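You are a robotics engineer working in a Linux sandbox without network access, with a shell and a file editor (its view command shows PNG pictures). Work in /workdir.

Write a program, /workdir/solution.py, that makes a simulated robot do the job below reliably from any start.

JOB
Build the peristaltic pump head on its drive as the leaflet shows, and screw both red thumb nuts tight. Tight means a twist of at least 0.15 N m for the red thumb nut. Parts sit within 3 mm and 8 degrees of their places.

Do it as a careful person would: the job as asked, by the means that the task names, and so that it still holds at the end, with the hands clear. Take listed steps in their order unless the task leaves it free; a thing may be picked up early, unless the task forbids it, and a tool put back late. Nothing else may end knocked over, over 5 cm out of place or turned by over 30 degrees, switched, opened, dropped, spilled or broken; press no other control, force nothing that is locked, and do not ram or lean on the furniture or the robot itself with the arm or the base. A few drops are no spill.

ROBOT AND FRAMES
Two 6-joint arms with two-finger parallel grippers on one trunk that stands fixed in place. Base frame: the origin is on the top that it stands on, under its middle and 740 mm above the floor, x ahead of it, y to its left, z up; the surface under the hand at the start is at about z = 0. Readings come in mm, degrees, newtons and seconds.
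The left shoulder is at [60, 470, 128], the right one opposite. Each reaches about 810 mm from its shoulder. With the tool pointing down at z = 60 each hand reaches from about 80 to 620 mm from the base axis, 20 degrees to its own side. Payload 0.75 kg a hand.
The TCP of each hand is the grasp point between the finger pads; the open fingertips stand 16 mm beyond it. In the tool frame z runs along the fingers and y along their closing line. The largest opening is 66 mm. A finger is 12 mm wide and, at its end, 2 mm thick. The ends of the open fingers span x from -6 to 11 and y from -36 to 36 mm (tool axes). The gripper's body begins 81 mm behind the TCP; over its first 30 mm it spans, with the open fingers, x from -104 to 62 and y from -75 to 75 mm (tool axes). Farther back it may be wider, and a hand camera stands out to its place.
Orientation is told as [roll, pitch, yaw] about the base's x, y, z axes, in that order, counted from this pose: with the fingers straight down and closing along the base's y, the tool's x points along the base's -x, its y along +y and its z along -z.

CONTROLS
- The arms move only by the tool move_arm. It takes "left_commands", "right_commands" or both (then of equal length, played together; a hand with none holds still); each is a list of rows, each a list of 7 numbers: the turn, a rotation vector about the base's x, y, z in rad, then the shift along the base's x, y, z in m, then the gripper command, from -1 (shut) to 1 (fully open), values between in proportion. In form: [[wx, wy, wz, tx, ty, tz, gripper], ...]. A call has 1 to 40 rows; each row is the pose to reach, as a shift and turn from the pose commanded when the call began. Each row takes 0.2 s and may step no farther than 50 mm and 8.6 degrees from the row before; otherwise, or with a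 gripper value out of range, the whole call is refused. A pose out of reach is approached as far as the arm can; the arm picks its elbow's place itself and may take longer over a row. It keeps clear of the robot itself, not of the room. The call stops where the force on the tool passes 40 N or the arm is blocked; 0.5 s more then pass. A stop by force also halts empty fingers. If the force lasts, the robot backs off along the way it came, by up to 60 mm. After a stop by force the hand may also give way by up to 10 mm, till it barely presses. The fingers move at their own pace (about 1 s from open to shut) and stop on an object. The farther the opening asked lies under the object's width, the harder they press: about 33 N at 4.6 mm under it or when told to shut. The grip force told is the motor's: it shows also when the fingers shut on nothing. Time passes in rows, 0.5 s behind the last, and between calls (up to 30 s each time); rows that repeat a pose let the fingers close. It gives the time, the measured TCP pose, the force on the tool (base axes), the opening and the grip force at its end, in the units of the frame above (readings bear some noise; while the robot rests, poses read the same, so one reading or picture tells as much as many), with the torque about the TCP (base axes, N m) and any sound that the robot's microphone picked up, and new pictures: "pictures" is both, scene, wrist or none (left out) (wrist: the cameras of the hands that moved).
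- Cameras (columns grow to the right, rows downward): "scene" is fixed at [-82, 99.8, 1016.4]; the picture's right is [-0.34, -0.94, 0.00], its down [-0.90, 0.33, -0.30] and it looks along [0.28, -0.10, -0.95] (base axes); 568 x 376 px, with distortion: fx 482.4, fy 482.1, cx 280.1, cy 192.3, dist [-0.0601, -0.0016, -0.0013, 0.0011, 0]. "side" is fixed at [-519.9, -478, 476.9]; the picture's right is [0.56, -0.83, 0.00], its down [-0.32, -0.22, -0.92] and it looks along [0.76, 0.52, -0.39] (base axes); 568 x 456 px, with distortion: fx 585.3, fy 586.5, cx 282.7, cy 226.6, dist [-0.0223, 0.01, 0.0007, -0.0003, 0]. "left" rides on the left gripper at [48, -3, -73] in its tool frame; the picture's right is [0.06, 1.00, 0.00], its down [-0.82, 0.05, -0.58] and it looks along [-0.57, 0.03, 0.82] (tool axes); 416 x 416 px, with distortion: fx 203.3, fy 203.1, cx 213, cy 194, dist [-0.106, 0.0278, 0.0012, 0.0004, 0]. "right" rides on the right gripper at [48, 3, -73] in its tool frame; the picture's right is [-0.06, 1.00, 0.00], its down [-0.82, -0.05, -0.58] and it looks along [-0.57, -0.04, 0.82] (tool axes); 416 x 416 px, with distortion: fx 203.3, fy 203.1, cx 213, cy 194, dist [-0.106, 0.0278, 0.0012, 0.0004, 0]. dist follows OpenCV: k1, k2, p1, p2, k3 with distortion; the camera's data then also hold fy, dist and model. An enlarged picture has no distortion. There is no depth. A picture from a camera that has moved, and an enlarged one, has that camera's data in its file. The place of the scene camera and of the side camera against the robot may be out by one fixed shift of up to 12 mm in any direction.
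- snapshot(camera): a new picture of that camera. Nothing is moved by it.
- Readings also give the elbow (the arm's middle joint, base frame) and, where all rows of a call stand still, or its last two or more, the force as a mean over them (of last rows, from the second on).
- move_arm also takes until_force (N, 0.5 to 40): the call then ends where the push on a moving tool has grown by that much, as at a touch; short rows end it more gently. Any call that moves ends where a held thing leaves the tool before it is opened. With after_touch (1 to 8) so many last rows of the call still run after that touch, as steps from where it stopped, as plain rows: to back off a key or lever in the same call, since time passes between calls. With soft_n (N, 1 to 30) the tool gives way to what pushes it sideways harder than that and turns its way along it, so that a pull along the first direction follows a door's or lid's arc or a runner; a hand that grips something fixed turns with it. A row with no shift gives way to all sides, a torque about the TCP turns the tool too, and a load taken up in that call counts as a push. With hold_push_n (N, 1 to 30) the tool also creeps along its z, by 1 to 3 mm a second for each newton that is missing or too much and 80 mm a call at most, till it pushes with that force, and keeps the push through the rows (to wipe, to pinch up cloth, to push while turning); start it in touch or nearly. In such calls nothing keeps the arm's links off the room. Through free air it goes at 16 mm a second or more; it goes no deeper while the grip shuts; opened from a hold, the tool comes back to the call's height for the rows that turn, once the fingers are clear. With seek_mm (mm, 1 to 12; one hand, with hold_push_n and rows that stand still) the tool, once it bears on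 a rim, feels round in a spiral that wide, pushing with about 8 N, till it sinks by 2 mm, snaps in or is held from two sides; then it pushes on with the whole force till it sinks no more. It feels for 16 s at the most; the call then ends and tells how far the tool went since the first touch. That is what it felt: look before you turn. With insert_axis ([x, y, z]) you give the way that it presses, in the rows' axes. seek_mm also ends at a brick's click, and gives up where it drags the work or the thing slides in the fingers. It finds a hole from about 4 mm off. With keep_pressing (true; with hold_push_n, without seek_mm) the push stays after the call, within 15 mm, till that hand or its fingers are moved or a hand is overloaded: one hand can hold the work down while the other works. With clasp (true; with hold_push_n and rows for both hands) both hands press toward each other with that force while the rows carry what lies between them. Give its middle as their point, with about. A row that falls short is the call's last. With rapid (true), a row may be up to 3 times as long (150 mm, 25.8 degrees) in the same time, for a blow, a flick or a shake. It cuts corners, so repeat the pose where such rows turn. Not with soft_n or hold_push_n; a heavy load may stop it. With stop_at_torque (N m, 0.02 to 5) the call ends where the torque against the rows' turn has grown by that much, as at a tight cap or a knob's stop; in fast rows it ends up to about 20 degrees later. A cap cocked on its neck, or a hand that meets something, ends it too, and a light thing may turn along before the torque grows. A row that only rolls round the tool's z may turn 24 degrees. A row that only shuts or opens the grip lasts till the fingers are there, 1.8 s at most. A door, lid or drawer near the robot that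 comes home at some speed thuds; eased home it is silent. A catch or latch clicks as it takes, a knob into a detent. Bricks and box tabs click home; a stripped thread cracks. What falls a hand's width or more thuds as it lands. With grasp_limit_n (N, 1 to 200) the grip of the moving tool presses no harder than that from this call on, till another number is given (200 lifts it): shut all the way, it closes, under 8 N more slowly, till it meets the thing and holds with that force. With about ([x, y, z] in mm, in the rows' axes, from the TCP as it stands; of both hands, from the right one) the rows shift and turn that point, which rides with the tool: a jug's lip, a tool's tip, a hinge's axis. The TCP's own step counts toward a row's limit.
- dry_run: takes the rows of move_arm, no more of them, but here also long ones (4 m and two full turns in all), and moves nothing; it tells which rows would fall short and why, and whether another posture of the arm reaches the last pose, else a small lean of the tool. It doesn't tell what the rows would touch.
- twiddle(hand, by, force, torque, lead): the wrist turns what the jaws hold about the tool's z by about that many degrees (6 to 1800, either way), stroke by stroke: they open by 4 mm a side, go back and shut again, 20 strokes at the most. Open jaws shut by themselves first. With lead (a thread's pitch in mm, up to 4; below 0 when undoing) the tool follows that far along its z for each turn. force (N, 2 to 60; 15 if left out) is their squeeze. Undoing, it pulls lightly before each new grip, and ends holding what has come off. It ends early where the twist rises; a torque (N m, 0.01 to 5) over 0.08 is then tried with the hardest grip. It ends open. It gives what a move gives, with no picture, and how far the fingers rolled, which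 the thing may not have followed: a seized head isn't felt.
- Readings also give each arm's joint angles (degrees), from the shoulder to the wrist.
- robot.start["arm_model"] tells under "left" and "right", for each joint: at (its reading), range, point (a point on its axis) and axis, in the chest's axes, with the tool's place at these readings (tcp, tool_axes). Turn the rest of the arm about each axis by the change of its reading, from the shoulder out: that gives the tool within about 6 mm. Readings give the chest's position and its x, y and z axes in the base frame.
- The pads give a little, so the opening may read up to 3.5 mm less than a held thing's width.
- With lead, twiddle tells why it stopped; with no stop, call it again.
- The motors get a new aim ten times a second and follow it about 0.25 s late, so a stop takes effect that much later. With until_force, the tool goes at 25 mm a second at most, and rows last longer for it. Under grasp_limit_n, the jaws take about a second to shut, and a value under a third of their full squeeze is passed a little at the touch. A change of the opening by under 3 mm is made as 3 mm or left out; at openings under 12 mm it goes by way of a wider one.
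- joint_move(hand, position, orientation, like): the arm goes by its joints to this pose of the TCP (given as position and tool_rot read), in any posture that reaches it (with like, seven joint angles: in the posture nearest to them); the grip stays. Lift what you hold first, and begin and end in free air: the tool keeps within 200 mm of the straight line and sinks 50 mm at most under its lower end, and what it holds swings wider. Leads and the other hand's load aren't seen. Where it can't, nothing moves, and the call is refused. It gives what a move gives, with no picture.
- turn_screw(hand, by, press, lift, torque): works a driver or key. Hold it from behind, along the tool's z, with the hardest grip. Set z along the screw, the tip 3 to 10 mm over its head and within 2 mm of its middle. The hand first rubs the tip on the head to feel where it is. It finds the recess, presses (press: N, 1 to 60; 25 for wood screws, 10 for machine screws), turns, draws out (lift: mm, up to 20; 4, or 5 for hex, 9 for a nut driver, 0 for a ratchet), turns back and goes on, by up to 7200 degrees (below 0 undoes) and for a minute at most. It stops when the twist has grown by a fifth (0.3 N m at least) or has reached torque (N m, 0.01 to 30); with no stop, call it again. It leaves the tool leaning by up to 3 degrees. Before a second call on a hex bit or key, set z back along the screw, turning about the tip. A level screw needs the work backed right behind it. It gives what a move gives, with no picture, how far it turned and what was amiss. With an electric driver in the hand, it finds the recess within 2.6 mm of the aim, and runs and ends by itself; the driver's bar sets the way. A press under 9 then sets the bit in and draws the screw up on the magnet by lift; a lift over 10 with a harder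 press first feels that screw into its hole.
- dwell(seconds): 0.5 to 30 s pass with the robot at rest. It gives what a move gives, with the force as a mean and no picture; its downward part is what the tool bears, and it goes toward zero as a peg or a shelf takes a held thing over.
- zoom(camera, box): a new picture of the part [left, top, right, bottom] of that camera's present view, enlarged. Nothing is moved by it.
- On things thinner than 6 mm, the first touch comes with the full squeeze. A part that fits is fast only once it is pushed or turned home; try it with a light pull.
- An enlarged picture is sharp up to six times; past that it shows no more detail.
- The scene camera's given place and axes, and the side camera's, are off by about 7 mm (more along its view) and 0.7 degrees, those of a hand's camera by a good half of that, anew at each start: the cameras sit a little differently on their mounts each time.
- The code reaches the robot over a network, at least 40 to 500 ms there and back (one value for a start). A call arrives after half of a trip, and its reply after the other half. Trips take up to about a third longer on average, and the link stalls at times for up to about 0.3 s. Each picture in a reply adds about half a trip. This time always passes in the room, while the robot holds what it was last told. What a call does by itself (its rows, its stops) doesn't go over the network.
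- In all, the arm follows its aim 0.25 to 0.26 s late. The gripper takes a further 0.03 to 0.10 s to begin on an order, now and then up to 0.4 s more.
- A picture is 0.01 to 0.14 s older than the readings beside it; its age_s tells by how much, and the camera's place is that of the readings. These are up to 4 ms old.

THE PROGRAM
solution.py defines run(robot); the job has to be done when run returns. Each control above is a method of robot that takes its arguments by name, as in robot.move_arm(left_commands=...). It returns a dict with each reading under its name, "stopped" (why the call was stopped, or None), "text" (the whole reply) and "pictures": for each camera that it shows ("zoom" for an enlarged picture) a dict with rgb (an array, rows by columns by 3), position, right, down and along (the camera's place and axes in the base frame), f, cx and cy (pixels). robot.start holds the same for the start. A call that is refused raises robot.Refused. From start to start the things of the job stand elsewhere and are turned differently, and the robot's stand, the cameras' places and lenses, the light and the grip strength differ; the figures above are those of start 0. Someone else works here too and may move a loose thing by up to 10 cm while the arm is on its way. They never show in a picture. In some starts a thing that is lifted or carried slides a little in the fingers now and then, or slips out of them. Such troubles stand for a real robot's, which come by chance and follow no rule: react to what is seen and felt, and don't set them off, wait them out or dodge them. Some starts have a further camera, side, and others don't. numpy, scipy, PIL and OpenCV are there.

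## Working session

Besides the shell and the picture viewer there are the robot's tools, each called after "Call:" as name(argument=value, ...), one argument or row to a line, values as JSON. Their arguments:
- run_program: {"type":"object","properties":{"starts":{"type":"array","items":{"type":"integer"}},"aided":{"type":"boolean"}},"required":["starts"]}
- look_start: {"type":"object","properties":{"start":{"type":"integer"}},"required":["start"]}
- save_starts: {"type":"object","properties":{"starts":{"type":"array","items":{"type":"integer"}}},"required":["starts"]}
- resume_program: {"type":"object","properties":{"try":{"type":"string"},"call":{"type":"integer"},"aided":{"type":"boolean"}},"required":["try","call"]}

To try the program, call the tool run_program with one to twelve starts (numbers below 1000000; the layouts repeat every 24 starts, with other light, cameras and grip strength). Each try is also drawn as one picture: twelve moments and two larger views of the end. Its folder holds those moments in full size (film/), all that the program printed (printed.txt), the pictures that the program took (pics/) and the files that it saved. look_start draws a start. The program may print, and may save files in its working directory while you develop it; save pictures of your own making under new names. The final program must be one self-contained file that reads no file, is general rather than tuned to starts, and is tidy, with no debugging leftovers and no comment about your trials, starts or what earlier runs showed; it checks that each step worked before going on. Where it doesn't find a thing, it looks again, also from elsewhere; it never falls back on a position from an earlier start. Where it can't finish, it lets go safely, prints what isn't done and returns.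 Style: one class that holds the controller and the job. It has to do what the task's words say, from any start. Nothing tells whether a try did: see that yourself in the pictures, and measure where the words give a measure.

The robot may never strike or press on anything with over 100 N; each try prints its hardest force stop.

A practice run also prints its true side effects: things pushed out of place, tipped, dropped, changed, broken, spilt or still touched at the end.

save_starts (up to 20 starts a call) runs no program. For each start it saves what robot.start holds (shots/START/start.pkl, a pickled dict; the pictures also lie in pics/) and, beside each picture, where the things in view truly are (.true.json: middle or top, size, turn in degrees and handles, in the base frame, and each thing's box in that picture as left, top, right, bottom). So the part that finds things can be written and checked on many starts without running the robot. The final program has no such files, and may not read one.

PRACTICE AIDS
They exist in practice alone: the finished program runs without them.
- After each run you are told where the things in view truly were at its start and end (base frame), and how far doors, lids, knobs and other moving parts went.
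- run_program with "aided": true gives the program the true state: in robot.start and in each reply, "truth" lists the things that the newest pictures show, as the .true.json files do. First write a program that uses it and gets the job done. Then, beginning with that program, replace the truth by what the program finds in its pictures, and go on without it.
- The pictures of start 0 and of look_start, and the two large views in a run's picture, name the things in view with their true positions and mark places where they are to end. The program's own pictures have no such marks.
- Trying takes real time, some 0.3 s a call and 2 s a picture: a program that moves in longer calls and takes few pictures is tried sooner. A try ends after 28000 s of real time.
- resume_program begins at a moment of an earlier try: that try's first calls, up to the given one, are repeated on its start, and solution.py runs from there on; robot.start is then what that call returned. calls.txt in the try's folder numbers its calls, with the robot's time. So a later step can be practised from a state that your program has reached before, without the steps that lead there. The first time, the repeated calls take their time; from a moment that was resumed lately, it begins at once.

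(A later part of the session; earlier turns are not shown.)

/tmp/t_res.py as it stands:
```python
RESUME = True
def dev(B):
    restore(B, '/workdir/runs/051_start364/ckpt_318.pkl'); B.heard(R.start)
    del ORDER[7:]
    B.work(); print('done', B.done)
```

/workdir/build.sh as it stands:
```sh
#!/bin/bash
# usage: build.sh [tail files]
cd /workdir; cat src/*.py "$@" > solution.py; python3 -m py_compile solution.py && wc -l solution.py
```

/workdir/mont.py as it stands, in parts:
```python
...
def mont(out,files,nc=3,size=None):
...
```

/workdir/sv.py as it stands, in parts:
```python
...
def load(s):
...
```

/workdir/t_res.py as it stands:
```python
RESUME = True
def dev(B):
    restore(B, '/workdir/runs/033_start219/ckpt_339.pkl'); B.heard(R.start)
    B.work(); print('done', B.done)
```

View /workdir/runs/056_start417/film.png

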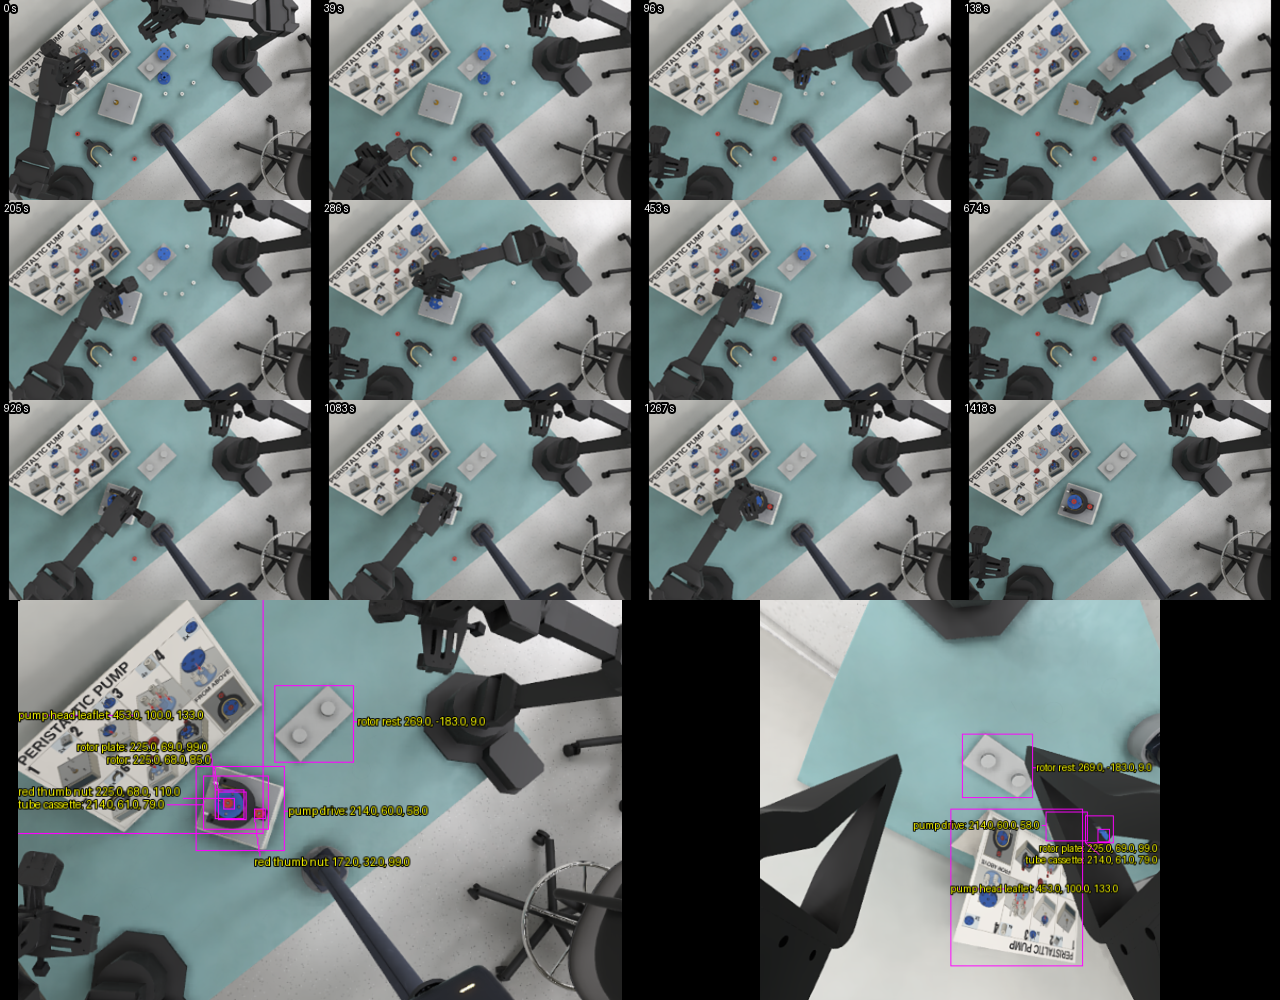

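View /workdir/runs/056_start411/film.png

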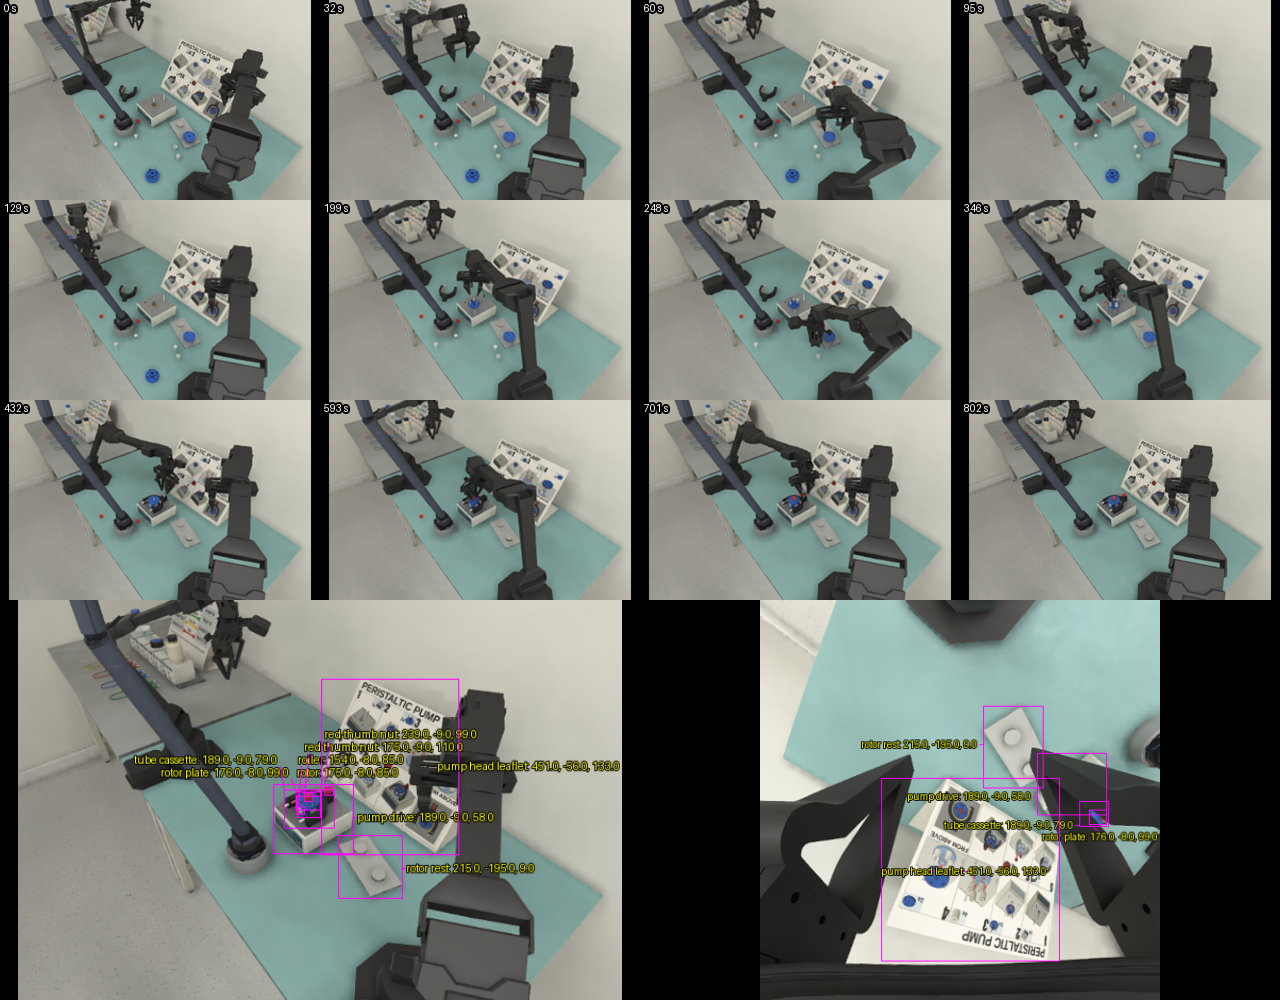

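```bash
cd /workdir && ls runs/056_start411/pics | wc -l; ls runs/056_start411/pics | head -6; ls runs/056_start411/pics | grep png | tail -3; cat mont.py | head -20; python3 - <<'E'
import re
for s in (417,412,408):
    rows=[l.split() for l in open(f'/workdir/runs/056_start{s}/calls.txt')]
    t=[float(r[1]) for r in rows]
    gaps=[(rows[i][0],round(t[i]-t[i-1],1),rows[i][3]) for i in range(1,len(t)) if t[i]-t[i-1]>9]
    print(s,len(rows),gaps, round(sum(g[1] for g in gaps)))
    import collections
    c=collections.Counter(); d=collections.Counter()
    for i in range(1,len(t)): c[rows[i][3]]+=1; d[rows[i][3]]+=t[i]-t[i-1]
    print({k:(c[k],round(d[k])) for k in c})
E
```

```text
270
000_left.json
000_left.png
000_right.json
000_right.png
000_scene.json
000_scene.png
591_zoom.png
607_zoom.png
608_zoom.png
import sys,cv2,numpy as np
def mont(out,files,nc=3,size=None):
    ims=[cv2.imread(f) if isinstance(f,str) else f for f in files]
    if size: ims=[cv2.resize(i,size,interpolation=cv2.INTER_AREA) for i in ims]
    h=max(i.shape[0] for i in ims); w=max(i.shape[1] for i in ims)
    nr=(len(ims)+nc-1)//nc
    M=np.zeros((nr*h,nc*w,3),np.uint8)
    for k,i in enumerate(ims):
        M[(k//nc)*h:(k//nc)*h+i.shape[0],(k%nc)*w:(k%nc)*w+i.shape[1]]=i
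        if isinstance(files[k],str): cv2.putText(M,files[k].split('/')[-1][:-4],((k%nc)*w+3,(k//nc)*h+14),0,0.45,(0,255,255),1)
    cv2.imwrite(out,M)
if __name__=='__main__':
    mont(sys.argv[1],sys.argv[3:],int(sys.argv[2]))
417 793 [('35', 26.0, 'dry_run'), ('49', 16.6, 'dry_run'), ('91', 10.3, 'dry_run'), ('152', 30.5, 'dry_run'), ('163', 30.5, 'dry_run'), ('208', 30.6, 'dry_run'), ('224', 30.6, 'dry_run')] 175
{'move_arm': (570, 1101), 'dry_run': (57, 223), 'zoom': (149, 75), 'snapshot': (16, 17)}
412 605 [('35', 17.7, 'dry_run'), ('177', 30.6, 'dry_run'), ('188', 30.6, 'dry_run')] 79
{'move_arm': (410, 828), 'dry_run': (54, 134), 'zoom': (122, 59), 'snapshot': (18, 24)}
408 518 [] 0
{'move_arm': (359, 601), 'dry_run': (40, 46), 'zoom': (104, 16), 'snapshot': (14, 8)}
```

```bash
cd /workdir && python3 - <<'E'
import glob,cv2
from mont import mont
for s in (411,414):
    fs=sorted(glob.glob(f'runs/056_start{s}/pics/*_zoom.png'))
    n=len(fs); print(s,n)
    sel=fs[int(n*0.33):int(n*0.33)+30]
    mont(f'/tmp/m{s}.png',sel,8,(160,160))
a=cv2.imread('/tmp/m411.png'); b=cv2.imread('/tmp/m414.png')
import numpy as np
cv2.imwrite('/tmp/m.png',np.vstack([a,b]))
E
```

```text
411 102
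414 116
```

View /tmp/m.png

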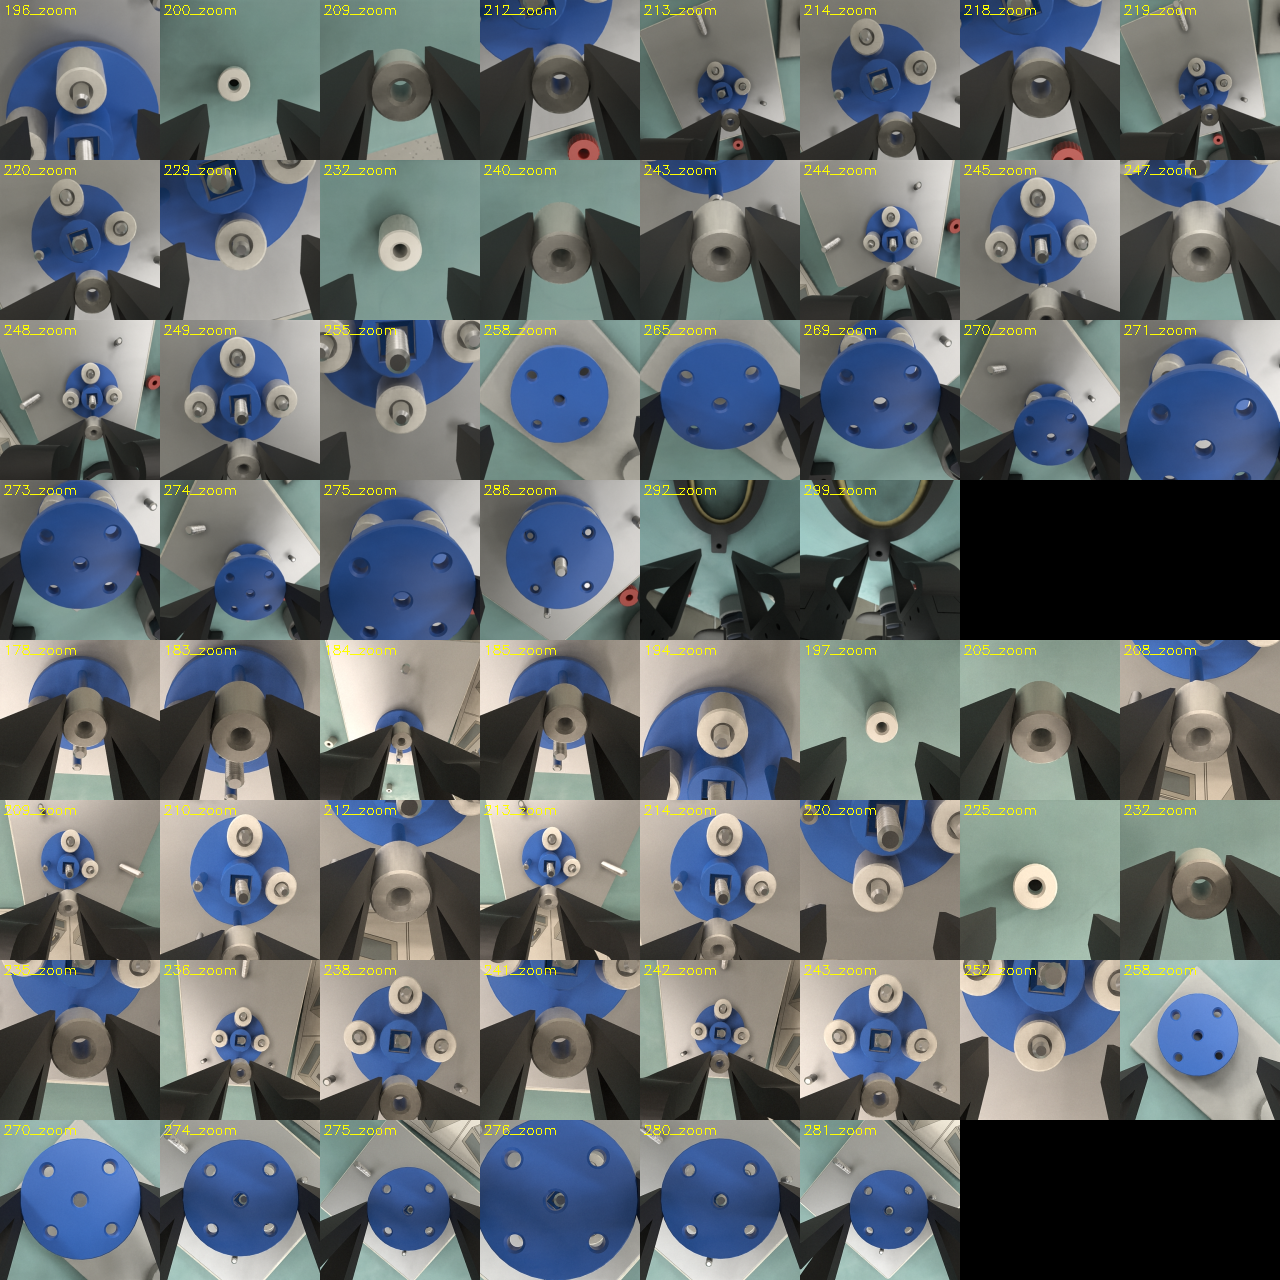

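Call:
run_program(
  starts=[420,421,422,423,424,425,426,427,428,429,430,431],
)

```text
start 420: the program ran to its end; ended at 723 s after 531 calls; force stops 0; side effects: none; picture: runs/057_start420/film.png
truly, at the start (base frame, mm): pump drive middle [192.0, -48.0, 58.0], turned -10.0 degrees; rotor middle [107.0, -285.0, 16.0], turned -17.0 degrees; rotor plate middle [253.0, -352.0, 22.0], turned -79.0 degrees; roller middle [23.0, -116.0, 10.0], turned 14.0 degrees; roller middle [119.0, 117.0, 10.0], turned 21.0 degrees; roller middle [42.0, -183.0, 10.0], turned -95.0 degrees; roller middle [177.0, -162.0, 10.0], turned 78.0 degrees; tube cassette middle [265.0, 205.0, 13.0], turned -124.0 degrees; red thumb nut middle [153.0, 345.0, 7.0], turned 77.0 degrees; red thumb nut middle [115.0, 236.0, 7.0], turned 45.0 degrees; pump head leaflet middle [497.0, -65.0, 133.0], turned -93.0 degrees; rotor rest middle [245.0, -309.0, 9.0], turned -79.0 degrees
truly, at the end (base frame, mm): pump drive middle [192.0, -48.0, 58.0], turned -10.0 degrees; rotor middle [189.0, -62.0, 85.0], turned -98.0 degrees; rotor plate middle [189.0, -62.0, 99.0], turned -8.0 degrees; roller middle [210.0, -65.0, 85.0], turned -57.0 degrees; roller middle [186.0, -83.0, 85.0], turned -75.0 degrees; roller middle [192.0, -41.0, 85.0], turned -141.0 degrees; tube cassette middle [192.0, -49.0, 79.0], turned -10.0 degrees; red thumb nut middle [189.0, -62.0, 110.0], turned -129.0 degrees; red thumb nut middle [201.0, 1.0, 99.0], turned 9.0 degrees; rotor rest middle [245.0, -309.0, 9.0], turned -79.0 degrees

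start 421: the program ran to its end; ended at 826 s after 561 calls; force stops 0; side effects: none; picture: runs/057_start421/film.png
truly, at the start (base frame, mm): pump drive middle [266.0, 106.0, 58.0], turned 16.0 degrees; rotor middle [162.0, -317.0, 16.0], turned 9.0 degrees; rotor plate middle [90.0, -171.0, 22.0], turned -91.0 degrees; roller middle [82.0, -314.0, 10.0], turned 135.0 degrees; roller middle [100.0, 135.0, 10.0], turned 6.0 degrees; roller middle [190.0, -115.0, 10.0], turned -3.0 degrees; roller middle [206.0, -26.0, 10.0], turned -53.0 degrees; tube cassette middle [217.0, 313.0, 13.0], turned 75.0 degrees; red thumb nut middle [116.0, 199.0, 7.0], turned -48.0 degrees; red thumb nut middle [90.0, 97.0, 7.0], turned 166.0 degrees; pump head leaflet middle [500.0, 74.0, 133.0], turned -86.0 degrees
truly, at the end (base frame, mm): pump drive middle [266.0, 106.0, 58.0], turned 16.0 degrees; rotor middle [270.0, 93.0, 85.0], turned 16.0 degrees; rotor plate middle [270.0, 93.0, 99.0], turned -164.0 degrees; roller middle [290.0, 98.0, 85.0], turned 47.0 degrees; roller middle [275.0, 73.0, 85.0], turned -5.0 degrees; roller middle [250.0, 87.0, 85.0], turned 118.0 degrees; roller middle [264.0, 113.0, 85.0], turned -23.0 degrees; tube cassette middle [266.0, 106.0, 79.0], turned 16.0 degrees; red thumb nut middle [252.0, 155.0, 99.0], turned -41.0 degrees; red thumb nut middle [270.0, 93.0, 110.0], turned 93.0 degrees; rotor rest middle [90.0, -127.0, 9.0], turned -91.0 degrees

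start 422: the program ran to its end; ended at 808 s after 566 calls; force stops 0; side effects: none; picture: runs/057_start422/film.png
truly, at the start (base frame, mm): pump drive middle [194.0, 60.0, 58.0], turned -90.0 degrees; rotor middle [260.0, -138.0, 23.0], turned -25.0 degrees; rotor plate middle [211.0, -242.0, 22.0], turned -91.0 degrees; roller middle [228.0, -65.0, 10.0], turned -163.0 degrees; roller middle [69.0, -196.0, 10.0], turned 47.0 degrees; roller middle [138.0, -262.0, 10.0], turned 115.0 degrees; roller middle [48.0, -284.0, 10.0], turned 35.0 degrees; tube cassette middle [130.0, 260.0, 13.0], turned 79.0 degrees; red thumb nut middle [33.0, 98.0, 7.0], turned 70.0 degrees; red thumb nut middle [134.0, -80.0, 7.0], turned -84.0 degrees; rotor rest middle [212.0, -198.0, 9.0], turned -91.0 degrees
truly, at the end (base frame, mm): pump drive middle [194.0, 61.0, 58.0], turned -89.0 degrees; rotor middle [181.0, 61.0, 85.0], turned -179.0 degrees; rotor plate middle [181.0, 61.0, 99.0], turned -89.0 degrees; roller middle [181.0, 40.0, 85.0], turned -133.0 degrees; roller middle [160.0, 61.0, 85.0], turned 137.0 degrees; roller middle [180.0, 82.0, 85.0], turned 133.0 degrees; roller middle [201.0, 61.0, 85.0], turned -85.0 degrees; tube cassette middle [194.0, 61.0, 79.0], turned -89.0 degrees; red thumb nut middle [180.0, 61.0, 110.0], turned -42.0 degrees; red thumb nut middle [244.0, 61.0, 99.0], turned -46.0 degrees; rotor rest middle [212.0, -199.0, 9.0], turned -91.0 degrees

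start 423: the program ran to its end; ended at 643 s after 507 calls; force stops 0; side effects: none; picture: runs/057_start423/film.png
truly, at the start (base frame, mm): pump drive middle [243.0, -23.0, 58.0], turned 53.0 degrees; rotor middle [29.0, -204.0, 16.0], turned 98.0 degrees; rotor plate middle [213.0, -301.0, 22.0], turned -99.0 degrees; roller middle [314.0, -160.0, 10.0], turned 118.0 degrees; roller middle [1.0, -291.0, 10.0], turned 53.0 degrees; roller middle [112.0, -295.0, 10.0], turned 33.0 degrees; roller middle [75.0, -12.0, 10.0], turned -85.0 degrees; tube cassette middle [233.0, 277.0, 13.0], turned 48.0 degrees; red thumb nut middle [42.0, 130.0, 7.0], turned -35.0 degrees; red thumb nut middle [293.0, 156.0, 7.0], turned 15.0 degrees; rotor rest middle [220.0, -258.0, 9.0], turned -99.0 degrees
truly, at the end (base frame, mm): pump drive middle [243.0, -24.0, 58.0], turned 52.0 degrees; rotor middle [253.0, -32.0, 85.0], turned 54.0 degrees; rotor plate middle [253.0, -32.0, 99.0], turned -126.0 degrees; roller middle [241.0, -49.0, 85.0], turned -47.0 degrees; roller middle [266.0, -16.0, 85.0], turned -17.0 degrees; roller middle [237.0, -20.0, 85.0], turned 81.0 degrees; tube cassette middle [243.0, -25.0, 79.0], turned 53.0 degrees; red thumb nut middle [254.0, -32.0, 110.0], turned -22.0 degrees; red thumb nut middle [203.0, 7.0, 99.0], turned 99.0 degrees; rotor rest middle [220.0, -258.0, 9.0], turned -99.0 degrees

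start 424: the program ran to its end; ended at 734 s after 503 calls; force stops 0; side effects: none; picture: runs/057_start424/film.png
truly, at the start (base frame, mm): pump drive middle [235.0, 24.0, 58.0], turned -179.0 degrees; rotor middle [51.0, -260.0, 16.0], turned -49.0 degrees; rotor plate middle [218.0, -225.0, 22.0], turned -109.0 degrees; roller middle [1.0, -138.0, 10.0], turned -121.0 degrees; roller middle [6.0, 162.0, 10.0], turned -62.0 degrees; roller middle [120.0, 22.0, 10.0], turned -19.0 degrees; roller middle [58.0, -95.0, 10.0], turned -17.0 degrees; tube cassette middle [194.0, 219.0, 13.0], turned 151.0 degrees; red thumb nut middle [294.0, 396.0, 7.0], turned -59.0 degrees; red thumb nut middle [29.0, 220.0, 7.0], turned 94.0 degrees; pump head leaflet middle [443.0, -10.0, 133.0], turned -90.0 degrees; rotor rest middle [232.0, -183.0, 9.0], turned -109.0 degrees
truly, at the end (base frame, mm): pump drive middle [235.0, 25.0, 58.0], turned -179.0 degrees; rotor middle [234.0, 39.0, 85.0], turned -86.0 degrees; rotor plate middle [235.0, 39.0, 99.0], turned -85.0 degrees; roller middle [255.0, 40.0, 85.0], turned 156.0 degrees; roller middle [214.0, 37.0, 85.0], turned 106.0 degrees; roller middle [233.0, 59.0, 85.0], turned 91.0 degrees; roller middle [236.0, 18.0, 85.0], turned 91.0 degrees; tube cassette middle [235.0, 25.0, 79.0], turned -179.0 degrees; red thumb nut middle [234.0, 39.0, 110.0], turned 33.0 degrees; red thumb nut middle [235.0, -25.0, 99.0], turned 115.0 degrees; rotor rest middle [232.0, -183.0, 9.0], turned -109.0 degrees

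start 425: the program ran to its end; ended at 821 s after 552 calls; force stops 0; side effects: none; picture: runs/057_start425/film.png
truly, at the start (base frame, mm): pump drive middle [234.0, 60.0, 58.0], turned 88.0 degrees; rotor middle [24.0, -229.0, 16.0], turned 144.0 degrees; rotor plate middle [177.0, -230.0, 22.0], turned -83.0 degrees; roller middle [250.0, -73.0, 10.0], turned 94.0 degrees; roller middle [35.0, -306.0, 10.0], turned 54.0 degrees; roller middle [73.0, 87.0, 10.0], turned 149.0 degrees; roller middle [120.0, -39.0, 10.0], turned 123.0 degrees; tube cassette middle [102.0, 230.0, 13.0], turned 95.0 degrees; red thumb nut middle [254.0, 240.0, 7.0], turned -43.0 degrees; red thumb nut middle [212.0, 305.0, 7.0], turned -179.0 degrees; pump head leaflet middle [441.0, 24.0, 133.0], turned -93.0 degrees; rotor rest middle [172.0, -187.0, 9.0], turned -83.0 degrees
truly, at the end (base frame, mm): pump drive middle [231.0, 64.0, 58.0], turned 85.0 degrees; rotor middle [245.0, 63.0, 85.0], turned -6.0 degrees; rotor plate middle [245.0, 63.0, 99.0], turned -96.0 degrees; roller middle [224.0, 65.0, 85.0], turned 168.0 degrees; roller middle [266.0, 60.0, 85.0], turned 124.0 degrees; roller middle [242.0, 42.0, 85.0], turned 38.0 degrees; roller middle [247.0, 83.0, 85.0], turned 12.0 degrees; tube cassette middle [231.0, 63.0, 79.0], turned 85.0 degrees; red thumb nut middle [181.0, 69.0, 99.0], turned -122.0 degrees; red thumb nut middle [245.0, 63.0, 110.0], turned 130.0 degrees; rotor rest middle [172.0, -187.0, 9.0], turned -83.0 degrees

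start 426: the program ran to its end; ended at 718 s after 472 calls; force stops 0; side effects: none; picture: runs/057_start426/film.png
truly, at the start (base frame, mm): pump drive middle [267.0, 123.0, 58.0], turned -4.0 degrees; rotor middle [289.0, -95.0, 16.0], turned -134.0 degrees; rotor plate middle [191.0, -127.0, 22.0], turned -76.0 degrees; roller middle [156.0, 58.0, 10.0], turned -113.0 degrees; roller middle [95.0, -241.0, 10.0], turned -42.0 degrees; roller middle [64.0, -120.0, 10.0], turned 179.0 degrees; roller middle [82.0, -172.0, 10.0], turned 14.0 degrees; tube cassette middle [60.0, 171.0, 13.0], turned 9.0 degrees; red thumb nut middle [18.0, 277.0, 7.0], turned 3.0 degrees; red thumb nut middle [248.0, 327.0, 7.0], turned -2.0 degrees; pump head leaflet middle [459.0, 65.0, 133.0], turned -89.0 degrees; rotor rest middle [181.0, -84.0, 9.0], turned -76.0 degrees
truly, at the end (base frame, mm): pump drive middle [267.0, 124.0, 58.0], turned -4.0 degrees; rotor middle [266.0, 109.0, 85.0], turned -94.0 degrees; rotor plate middle [266.0, 109.0, 99.0], turned -4.0 degrees; roller middle [265.0, 88.0, 85.0], turned 154.0 degrees; roller middle [287.0, 108.0, 85.0], turned -107.0 degrees; roller middle [268.0, 130.0, 85.0], turned -171.0 degrees; roller middle [245.0, 111.0, 85.0], turned 140.0 degrees; tube cassette middle [267.0, 123.0, 79.0], turned -3.0 degrees; red thumb nut middle [266.0, 110.0, 110.0], turned 59.0 degrees; red thumb nut middle [270.0, 173.0, 99.0], turned -122.0 degrees; rotor rest middle [181.0, -84.0, 9.0], turned -76.0 degrees; pump head leaflet middle [459.0, 65.0, 133.0], turned -89.0 degrees

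start 427: the simulator could not run this start; take another

start 428: the program ran to its end; ended at 808 s after 567 calls; force stops 0; side effects: none; picture: runs/057_start428/film.png
truly, at the start (base frame, mm): pump drive middle [268.0, 38.0, 58.0], turned -175.0 degrees; rotor middle [32.0, -186.0, 16.0], turned 127.0 degrees; rotor plate middle [312.0, -203.0, 22.0], turned -80.0 degrees; roller middle [148.0, -313.0, 10.0], turned 83.0 degrees; roller middle [82.0, -286.0, 10.0], turned 167.0 degrees; roller middle [121.0, -27.0, 10.0], turned -12.0 degrees; roller middle [209.0, -278.0, 10.0], turned -146.0 degrees; tube cassette middle [277.0, 236.0, 13.0], turned -90.0 degrees; red thumb nut middle [73.0, -2.0, 7.0], turned 0.0 degrees; red thumb nut middle [168.0, 156.0, 7.0], turned 119.0 degrees; rotor rest middle [304.0, -160.0, 9.0], turned -80.0 degrees
truly, at the end (base frame, mm): pump drive middle [268.0, 37.0, 58.0], turned -176.0 degrees; rotor middle [267.0, 51.0, 85.0], turned 95.0 degrees; rotor plate middle [267.0, 52.0, 99.0], turned -175.0 degrees; roller middle [265.0, 72.0, 85.0], turned -19.0 degrees; roller middle [288.0, 53.0, 85.0], turned -133.0 degrees; roller middle [268.0, 31.0, 85.0], turned -68.0 degrees; roller middle [246.0, 50.0, 85.0], turned 10.0 degrees; tube cassette middle [268.0, 38.0, 79.0], turned -175.0 degrees; red thumb nut middle [272.0, -13.0, 99.0], turned -7.0 degrees; red thumb nut middle [267.0, 51.0, 110.0], turned 117.0 degrees; rotor rest middle [304.0, -160.0, 9.0], turned -80.0 degrees

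start 429: the program ran to its end; ended at 655 s after 464 calls; force stops 0; side effects: none; picture: runs/057_start429/film.png
truly, at the start (base frame, mm): pump drive middle [231.0, 56.0, 58.0], turned 164.0 degrees; rotor middle [34.0, -171.0, 16.0], turned -24.0 degrees; rotor plate middle [284.0, -227.0, 22.0], turned -102.0 degrees; roller middle [115.0, -16.0, 10.0], turned -95.0 degrees; roller middle [113.0, 74.0, 10.0], turned -177.0 degrees; roller middle [13.0, -233.0, 10.0], turned 87.0 degrees; roller middle [149.0, -89.0, 10.0], turned -42.0 degrees; tube cassette middle [207.0, 295.0, 13.0], turned 61.0 degrees; red thumb nut middle [96.0, 225.0, 7.0], turned 52.0 degrees; red thumb nut middle [-9.0, 242.0, 7.0], turned -78.0 degrees; pump head leaflet middle [487.0, -3.0, 133.0], turned -87.0 degrees; rotor rest middle [293.0, -184.0, 9.0], turned -102.0 degrees
truly, at the end (base frame, mm): pump drive middle [231.0, 56.0, 58.0], turned 164.0 degrees; rotor middle [235.0, 70.0, 85.0], turned 71.0 degrees; rotor plate middle [234.0, 70.0, 99.0], turned 71.0 degrees; roller middle [241.0, 90.0, 85.0], turned -53.0 degrees; roller middle [228.0, 50.0, 85.0], turned 73.0 degrees; roller middle [215.0, 77.0, 85.0], turned -159.0 degrees; roller middle [254.0, 63.0, 85.0], turned -90.0 degrees; tube cassette middle [231.0, 57.0, 79.0], turned 164.0 degrees; red thumb nut middle [217.0, 9.0, 99.0], turned 23.0 degrees; red thumb nut middle [235.0, 70.0, 110.0], turned -5.0 degrees; rotor rest middle [293.0, -184.0, 9.0], turned -102.0 degrees

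start 430: the program ran to its end; ended at 837 s after 494 calls; force stops 0; side effects: none; picture: runs/057_start430/film.png
truly, at the start (base frame, mm): pump drive middle [149.0, 96.0, 58.0], turned -170.0 degrees; rotor middle [58.0, -312.0, 29.0], turned -8.0 degrees; rotor plate middle [260.0, -217.0, 22.0], turned -84.0 degrees; roller middle [122.0, 222.0, 10.0], turned -120.0 degrees; roller middle [164.0, -73.0, 10.0], turned 23.0 degrees; roller middle [65.0, -293.0, 10.0], turned -175.0 degrees; roller middle [300.0, 19.0, 10.0], turned 66.0 degrees; tube cassette middle [240.0, 284.0, 13.0], turned -104.0 degrees; red thumb nut middle [294.0, 115.0, 7.0], turned 3.0 degrees; red thumb nut middle [112.0, -62.0, 7.0], turned 130.0 degrees; pump head leaflet middle [436.0, 51.0, 133.0], turned -87.0 degrees; rotor rest middle [255.0, -173.0, 9.0], turned -84.0 degrees
truly, at the end (base frame, mm): pump drive middle [149.0, 96.0, 58.0], turned -170.0 degrees; rotor middle [147.0, 110.0, 85.0], turned -171.0 degrees; rotor plate middle [147.0, 110.0, 99.0], turned -171.0 degrees; roller middle [126.0, 106.0, 85.0], turned 174.0 degrees; roller middle [151.0, 89.0, 85.0], turned -85.0 degrees; roller middle [167.0, 113.0, 85.0], turned -133.0 degrees; roller middle [143.0, 130.0, 85.0], turned 31.0 degrees; tube cassette middle [150.0, 96.0, 79.0], turned -170.0 degrees; red thumb nut middle [158.0, 46.0, 99.0], turned 62.0 degrees; red thumb nut middle [147.0, 110.0, 110.0], turned -60.0 degrees; rotor rest middle [255.0, -173.0, 9.0], turned -84.0 degrees; pump head leaflet middle [436.0, 51.0, 133.0], turned -87.0 degrees

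start 431: the program ran to its end; ended at 1009 s after 610 calls; force stops 0; side effects: none; picture: runs/057_start431/film.png
truly, at the start (base frame, mm): pump drive middle [216.0, -50.0, 58.0], turned -122.0 degrees; rotor middle [61.0, -330.0, 29.0], turned 57.0 degrees; rotor plate middle [208.0, -302.0, 22.0], turned -89.0 degrees; roller middle [65.0, 69.0, 10.0], turned 175.0 degrees; roller middle [72.0, -170.0, 10.0], turned -99.0 degrees; roller middle [68.0, -310.0, 10.0], turned -172.0 degrees; roller middle [280.0, -437.0, 10.0], turned -10.0 degrees; tube cassette middle [266.0, 155.0, 13.0], turned 80.0 degrees; red thumb nut middle [77.0, 148.0, 7.0], turned -138.0 degrees; red thumb nut middle [107.0, 355.0, 7.0], turned 32.0 degrees; rotor rest middle [207.0, -258.0, 9.0], turned -89.0 degrees; pump head leaflet middle [478.0, -82.0, 133.0], turned -86.0 degrees
truly, at the end (base frame, mm): pump drive middle [216.0, -53.0, 58.0], turned -124.0 degrees; rotor middle [204.0, -45.0, 85.0], turned -35.0 degrees; rotor plate middle [204.0, -46.0, 99.0], turned -125.0 degrees; roller middle [187.0, -34.0, 85.0], turned -53.0 degrees; roller middle [216.0, -28.0, 85.0], turned 155.0 degrees; roller middle [192.0, -62.0, 85.0], turned -14.0 degrees; tube cassette middle [215.0, -53.0, 79.0], turned -125.0 degrees; red thumb nut middle [204.0, -45.0, 110.0], turned 17.0 degrees; red thumb nut middle [257.0, -81.0, 99.0], turned 107.0 degrees; rotor rest middle [207.0, -258.0, 9.0], turned -89.0 degrees
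```

```bash
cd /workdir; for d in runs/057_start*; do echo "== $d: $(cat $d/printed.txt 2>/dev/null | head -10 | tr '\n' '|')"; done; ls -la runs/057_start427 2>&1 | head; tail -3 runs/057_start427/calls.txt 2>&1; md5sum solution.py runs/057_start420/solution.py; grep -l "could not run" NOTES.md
```

```text
== runs/057_start420: 
== runs/057_start421: 
== runs/057_start422: 
== runs/057_start423: 
== runs/057_start424: 
== runs/057_start425: 
== runs/057_start426: 
== runs/057_start427: no free way for the left hand|no free way for the left hand|no free way for the left hand|no free way for the left hand|no free way for the left hand|no free way for the left hand|no free way for the left hand|no free way for the left hand|no free way for the left hand|no free way for the left hand|
== runs/057_start428: 
== runs/057_start429: 
== runs/057_start430: 
== runs/057_start431: 
total 136
drwxr-xr-x   4 agent agent   4096 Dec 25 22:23 .
drwxr-xr-x 229 agent agent  12288 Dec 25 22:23 ..
drwxr-xr-x   2 agent agent  12288 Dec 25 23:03 .link
drwxr-xr-x   2 agent agent   4096 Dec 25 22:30 pics
-rw-r--r--   1 agent agent   1340 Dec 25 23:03 printed.txt
-rw-r--r--   1 agent agent 102134 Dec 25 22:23 solution.py
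tail: cannot open 'runs/057_start427/calls.txt' for reading: No such file or directory
419ab0060165b4fcc62ba0aef3ecdfc6  solution.py
419ab0060165b4fcc62ba0aef3ecdfc6  runs/057_start420/solution.py
NOTES.md
```

```bash
cd /workdir && sort runs/057_start427/printed.txt | uniq -c; echo; tail -5 runs/057_start427/printed.txt; ls -la --time-style=full-iso runs/057_start427/pics | grep png | awk '{print $7,$9}' | cut -c1-8,19- | tr '\n' ' '; echo; ls -la runs/057_start427/.link | head -5; ls runs/057_start427/.link | wc -l; ls -d runs/*_start* | awk -F start '{ if ($2%24==19) print $0}'
```

```text
      1 Gave up: the roller doesn't go on. Not done: roller, plate, cassette, nut, nut.
     42 no free way for the left hand

no free way for the left hand
Gave up: the roller doesn't go on. Not done: roller, plate, cassette, nut, nut.
no free way for the left hand
no free way for the left hand
no free way for the left hand
00:00:00 000_left.png 00:00:00 000_right.png 00:00:00 000_scene.png 00:00:00 000_side.png 00:00:00 008_zoom.png 00:00:00 009_right.png 00:00:00 013_right.png 00:00:00 014_zoom.png 00:00:00 017_zoom.png 00:00:00 021_zoom.png 00:00:00 027_zoom.png 00:00:00 028_left.png 00:00:00 031_left.png 00:00:00 032_zoom.png 00:00:00 036_zoom.png 00:00:00 040_zoom.png 00:00:00 047_zoom.png 00:00:00 048_right.png 00:00:00 059_zoom.png 00:00:00 063_zoom.png 00:00:00 064_zoom.png 00:00:00 068_zoom.png 00:00:00 069_zoom.png 00:00:00 084_zoom.png 00:00:00 092_zoom.png 00:00:00 093_left.png 00:00:00 101_zoom.png 00:00:00 105_zoom.png 00:00:00 106_zoom.png 00:00:00 107_zoom.png 00:00:00 112_zoom.png 00:00:00 113_zoom.png 00:00:00 114_zoom.png 00:00:00 124_zoom.png 00:00:00 128_zoom.png 00:00:00 129_left.png 00:00:00 137_zoom.png 00:00:00 142_zoom.png 00:00:00 143_zoom.png 00:00:00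 144_zoom.png 00:00:00 148_zoom.png 00:00:00 149_zoom.png 00:00:00 150_zoom.png 00:00:00 164_zoom.png 00:00:00 168_zoom.png 00:00:00 169_left.png 00:00:00 176_zoom.png 00:00:00 180_zoom.png 00:00:00 181_zoom.png 00:00:00 182_zoom.png 00:00:00 186_zoom.png 00:00:00 187_zoom.png 00:00:00 188_zoom.png 00:00:00 198_zoom.png 00:00:00 203_zoom.png 00:00:00 204_left.png 00:00:00 212_zoom.png 
total 1496
drwxr-xr-x 2 agent agent 12288 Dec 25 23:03 .
drwxr-xr-x 4 agent agent  4096 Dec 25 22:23 ..
-rw-r--r-- 1 agent agent  3000 Jan  1  1970 answer0
-rw-r--r-- 1 agent agent    95 Jan  1  1970 answer1
366
runs/032_start211
runs/033_start235
runs/040_start307
runs/045_start331
runs/048_start355
runs/052_start379
runs/055_start403
runs/057_start427
```

```bash
cd /workdir; P=runs/057_start427/pics; python3 mont.py /tmp/m.png 3 $P/000_scene.png $P/169_left.png $P/198_zoom.png $P/203_zoom.png $P/204_left.png $P/212_zoom.png; for n in 168_zoom 176_zoom 203_zoom 204_left 212_zoom; do python3 -c "
import json,sys
d=json.load(open('$P/$n.json')); print('$n',{k:d[k] for k in ('position','along','right') if k in d})"; done; cat devtail.py; cat res.sh; for r in runs/*_start{211,235,307,331,355,379,403}; do echo $r $(grep -c "no free way" $r/printed.txt) $(grep -c "no free way" $r/trace.txt); done
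```

```text
168_zoom {'position': [230.3, -72.0, 136.7], 'along': [0.3061, 0.2785, -0.9104], 'right': [-0.664, 0.7478, 0.0055]}
176_zoom {'position': [227.6, -78.4, 125.1], 'along': [0.2864, 0.2637, -0.9211], 'right': [-0.6624, 0.7491, 0.0085]}
203_zoom {'position': [-160.2, -23.1, 99.2], 'along': [0.8884, -0.2624, -0.3768], 'right': [0.2915, 0.9564, 0.0213]}
204_left {'position': [-160.0, -23.2, 99.3], 'along': [0.8885, -0.262, -0.3768], 'right': [0.2911, 0.9565, 0.0212]}
212_zoom {'position': [-135.8, -33.0, 86.6], 'along': [0.8926, -0.2574, -0.3701], 'right': [0.2955, 0.9541, 0.0491]}
import pickle, time, traceback, functools
class Logged:
    def __init__(s, robot):
        s._r = robot; s.start = robot.start; s.Refused = robot.Refused; s.log = [dict(call='start', r=robot.start)]; s.n = 0; s.lines = []; s.depth = 0
    def __getattr__(s, name):
        f = getattr(s._r, name)
        def g(**k):
            s.n += 1
            try: r = f(**k)
            except s.Refused as e:
                s.log.append(dict(call=name, n=s.n, k=k, refused=str(e))); s.say('REFUSED', name, str(e)[:200]); raise
            s.log.append(dict(call=name, n=s.n, k=k, r=r))
            if name not in ('move_arm', 'zoom', 'snapshot', 'dry_run'): s.say(name, k, r['text'][:0], r.get('stopped'))
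            return r
        return g
    def say(s, *a): s.lines.append('%3d ' % s.n + ' ' * s.depth + ' '.join(str(x) for x in a))
    def note(s, tag, **k): s.log.append(dict(call='note', n=s.n, tag=tag, **k))
    def save(s):
        pickle.dump(s.log, open('log.pkl', 'wb')); open('trace.txt', 'w').write('\n'.join(s.lines) + '\n')
R = None
np.set_printoptions(precision=1, suppress=True, linewidth=200)
DEG = np.array([1, 1, 1] + [57.3] * 3)
def brief(x):
    if isinstance(x, SimpleNamespace):
        if hasattr(x, 'shoulder'): return x.name[0].upper()
        if hasattr(x, 'count'): return 'fit %.2f/%d' % (x.share, x.count)
        if hasattr(x, 'kind'): return '%s%s' % (x.kind, x.pose[:3, 3])
        if hasattr(x, 'style'): return 'grip%s/%d' % (x.style, x.yaw)
        return '.'
    if isinstance(x, np.ndarray): return str(x[:3, 3]) if x.shape == (4, 4) else str(x) if x.size < 7 else '.'
    if isinstance(x, float): return '%.1f' % x
    if isinstance(x, (list, tuple)): return '[%s]' % ' '.join(brief(y) for y in x) if len(x) < 4 else '[%d]' % len(x)
    if isinstance(x, dict): return '.'
    return str(x)
def traced(name, f):
    @functools.wraps(f)
    def g(self, *a, **k):
        R.say('>' + name, *[brief(x) for x in a]); R.depth += 1
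        try: r = f(self, *a, **k)
        finally: R.depth -= 1
        if r is not None: R.say('<' + name, brief(r))
        return r
    return g
def instrument():
    global fit_shape, best_fit, calibrate, fit_near
    quiet = {'refresh', 'heard', 'others', 'screens', 'slide', 'seen_by', 'look', 'zoom', 'loose', 'move', 'steer', 'set_jaws', 'move_drive', 'roll', 'wanted', 'approach', 'note', 'is_mounted', 'bare_places'}
    for n, f in list(vars(PumpBuilder).items()):
        if callable(f) and n[0] != '_' and n not in quiet: setattr(PumpBuilder, n, traced(n, f))
    fp = PumpBuilder.fit_part
    def fit_part(self, kind): checkpoint(self); return fp(self, kind)
    PumpBuilder.fit_part = fit_part
    so = PumpBuilder.tighten
    def tighten(self, nut): checkpoint(self); return so(self, nut)
    PumpBuilder.tighten = tighten
    mv = PumpBuilder.steer
    def steer(self, arm, st, opening=None, hold=1, **o):
        p0 = true_pose(arm); r = mv(self, arm, st, opening, hold, **o); p = true_pose(arm)
        R.say('mv', len(st), 'went', gap(p0, p)[:3], 'off', gap(true_pose(arm, st[-1]), p) * DEG, 'F', arm.force, 'w', arm.opening, 'j%.0f M%.2f' % (roll_of(arm), arm.twist), *o.values(), (r or '')[13:70])
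        return r
    PumpBuilder.steer = steer
    state = dict(inside=0); fs, bf, cb = fit_shape, best_fit, calibrate
    def rec(kind, guess, view, r, t0, a=()):
        R.say('fit', kind, '%.2f/%d' % (r.share, r.count), 'at', r.pose[:3, 3], 'yaw %.1f tilt %.1f' % (yaw_of(r.pose), tilt_of(r.pose)), 'd', gap(guess, r.pose) * DEG, 'err', np.array2string(r.error, precision=2), '%.1fs' % (time.process_time() - t0))
        m = r.match
        if m: R.note('fit', kind=kind, rgb=view.rgb.astype(np.uint8), px=project(view, carry(r.pose, m.points)), good=(np.abs(misses(m, r.pose)) < m.slack) & (m.weight > .25), share=r.share, pose=r.pose, guess=guess,
                     view={k: v for k, v in vars(view).items() if k in ('pose', 'focal', 'centre', 'dist', 'opening', 'tool', 'screens')}, args=a)
    def fit_shape(shape, guess, view, *a):
        t0 = time.process_time(); r = fs(shape, guess, view, *a)
        if not state['inside']: rec(([k for k, v in SHAPES.items() if v is shape] + ['fingers'])[0], guess, view, r, t0, a)
        return r
    def best_fit(kind, guesses, view, *a):
        t0 = time.process_time(); state['inside'] += 1
        try: r = bf(kind, guesses, view, *a)
        finally: state['inside'] -= 1
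        rec(kind + '*', guesses[0], view, r, t0, a); return r
    fn = fit_near
    def fit_near(shape, guess, view, *a):
        t0 = time.process_time(); state['inside'] += 1
        try: r = fn(shape, guess, view, *a)
        finally: state['inside'] -= 1
        rec([k for k, v in SHAPES.items() if v is shape][0], guess, view, r, t0, a); return r
    def calibrate(arms, sightings):
        d = cb(arms, sightings)
        R.say('cal', d[:2, 3], '%.1f' % yaw_of(d), *[gap(d, true_pose(s.arm, s.joints) @ s.in_tool) * DEG for s in sightings[-3:]]); return d
    globals().update(fit_shape=fit_shape, best_fit=best_fit, calibrate=calibrate, fit_near=fit_near)
def checkpoint(B, extra=None):
    R.say('CHECKPOINT', R.n + BASE_CALL); pickle.dump(({k: v for k, v in vars(B).items() if k != 'robot'}, extra), open('ckpt_%d.pkl' % (R.n + BASE_CALL), 'wb'))
def restore(B, path):
    global BASE_CALL
    d, extra = pickle.load(open(path, 'rb')); vars(B).update(d); BASE_CALL = int(path.split('_')[-1][:-4])
    for t in B.things + B.mounted + [a.load for a in B.arms if a.load]: t.shape = SHAPES[t.kind]; vars(t).setdefault('strikes', 0)
    for a in B.arms: vars(a).setdefault('barred', []); vars(a).setdefault('chance', np.random.default_rng(0))
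    return extra
BASE_CALL = 0
def run(robot):
    global R
    R = Logged(robot); instrument(); B = PumpBuilder.__new__(PumpBuilder) if 'RESUME' in globals() else PumpBuilder(R); B.robot = R
    import builtins, sys; globals()['print'] = lambda *a: (R.say('PRINT', *a, '' if isinstance(sys.exception(), (RuntimeError, type(None))) else traceback.format_exc()), R.lines.count('') < 6 and (R.lines.append(''), builtins.print(*[str(x)[:70] for x in a])))
    try: dev(B)
    except Exception: R.say(traceback.format_exc()); print(traceback.format_exc()[-200:])
    finally:
        R.say('cpu %.0f' % time.process_time()); R.save()
        pickle.dump({k: v for k, v in vars(B).items() if k != 'robot'}, open('state.pkl', 'wb'))
def dev(B):
    B.work(); import builtins; builtins.print('done', B.done)
#!/bin/bash
# res.sh RUN CALL [LAST] : build a solution that resumes from a checkpoint and stops once LAST parts are done
cat > /tmp/t_res.py <<E
RESUME = True
def dev(B):
    restore(B, '/workdir/runs/$1/ckpt_$2.pkl'); B.heard(R.start)
    del ORDER[${3:-9}:]
    B.work(); print('done', B.done)
E
./build.sh devtail.py /tmp/t_res.py
runs/032_start211 1 1
runs/033_start235 0 0
runs/040_start307 1 1
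runs/045_start331 0 0
runs/048_start355 1 1
runs/052_start379 1 1
runs/055_start403 1 1
```

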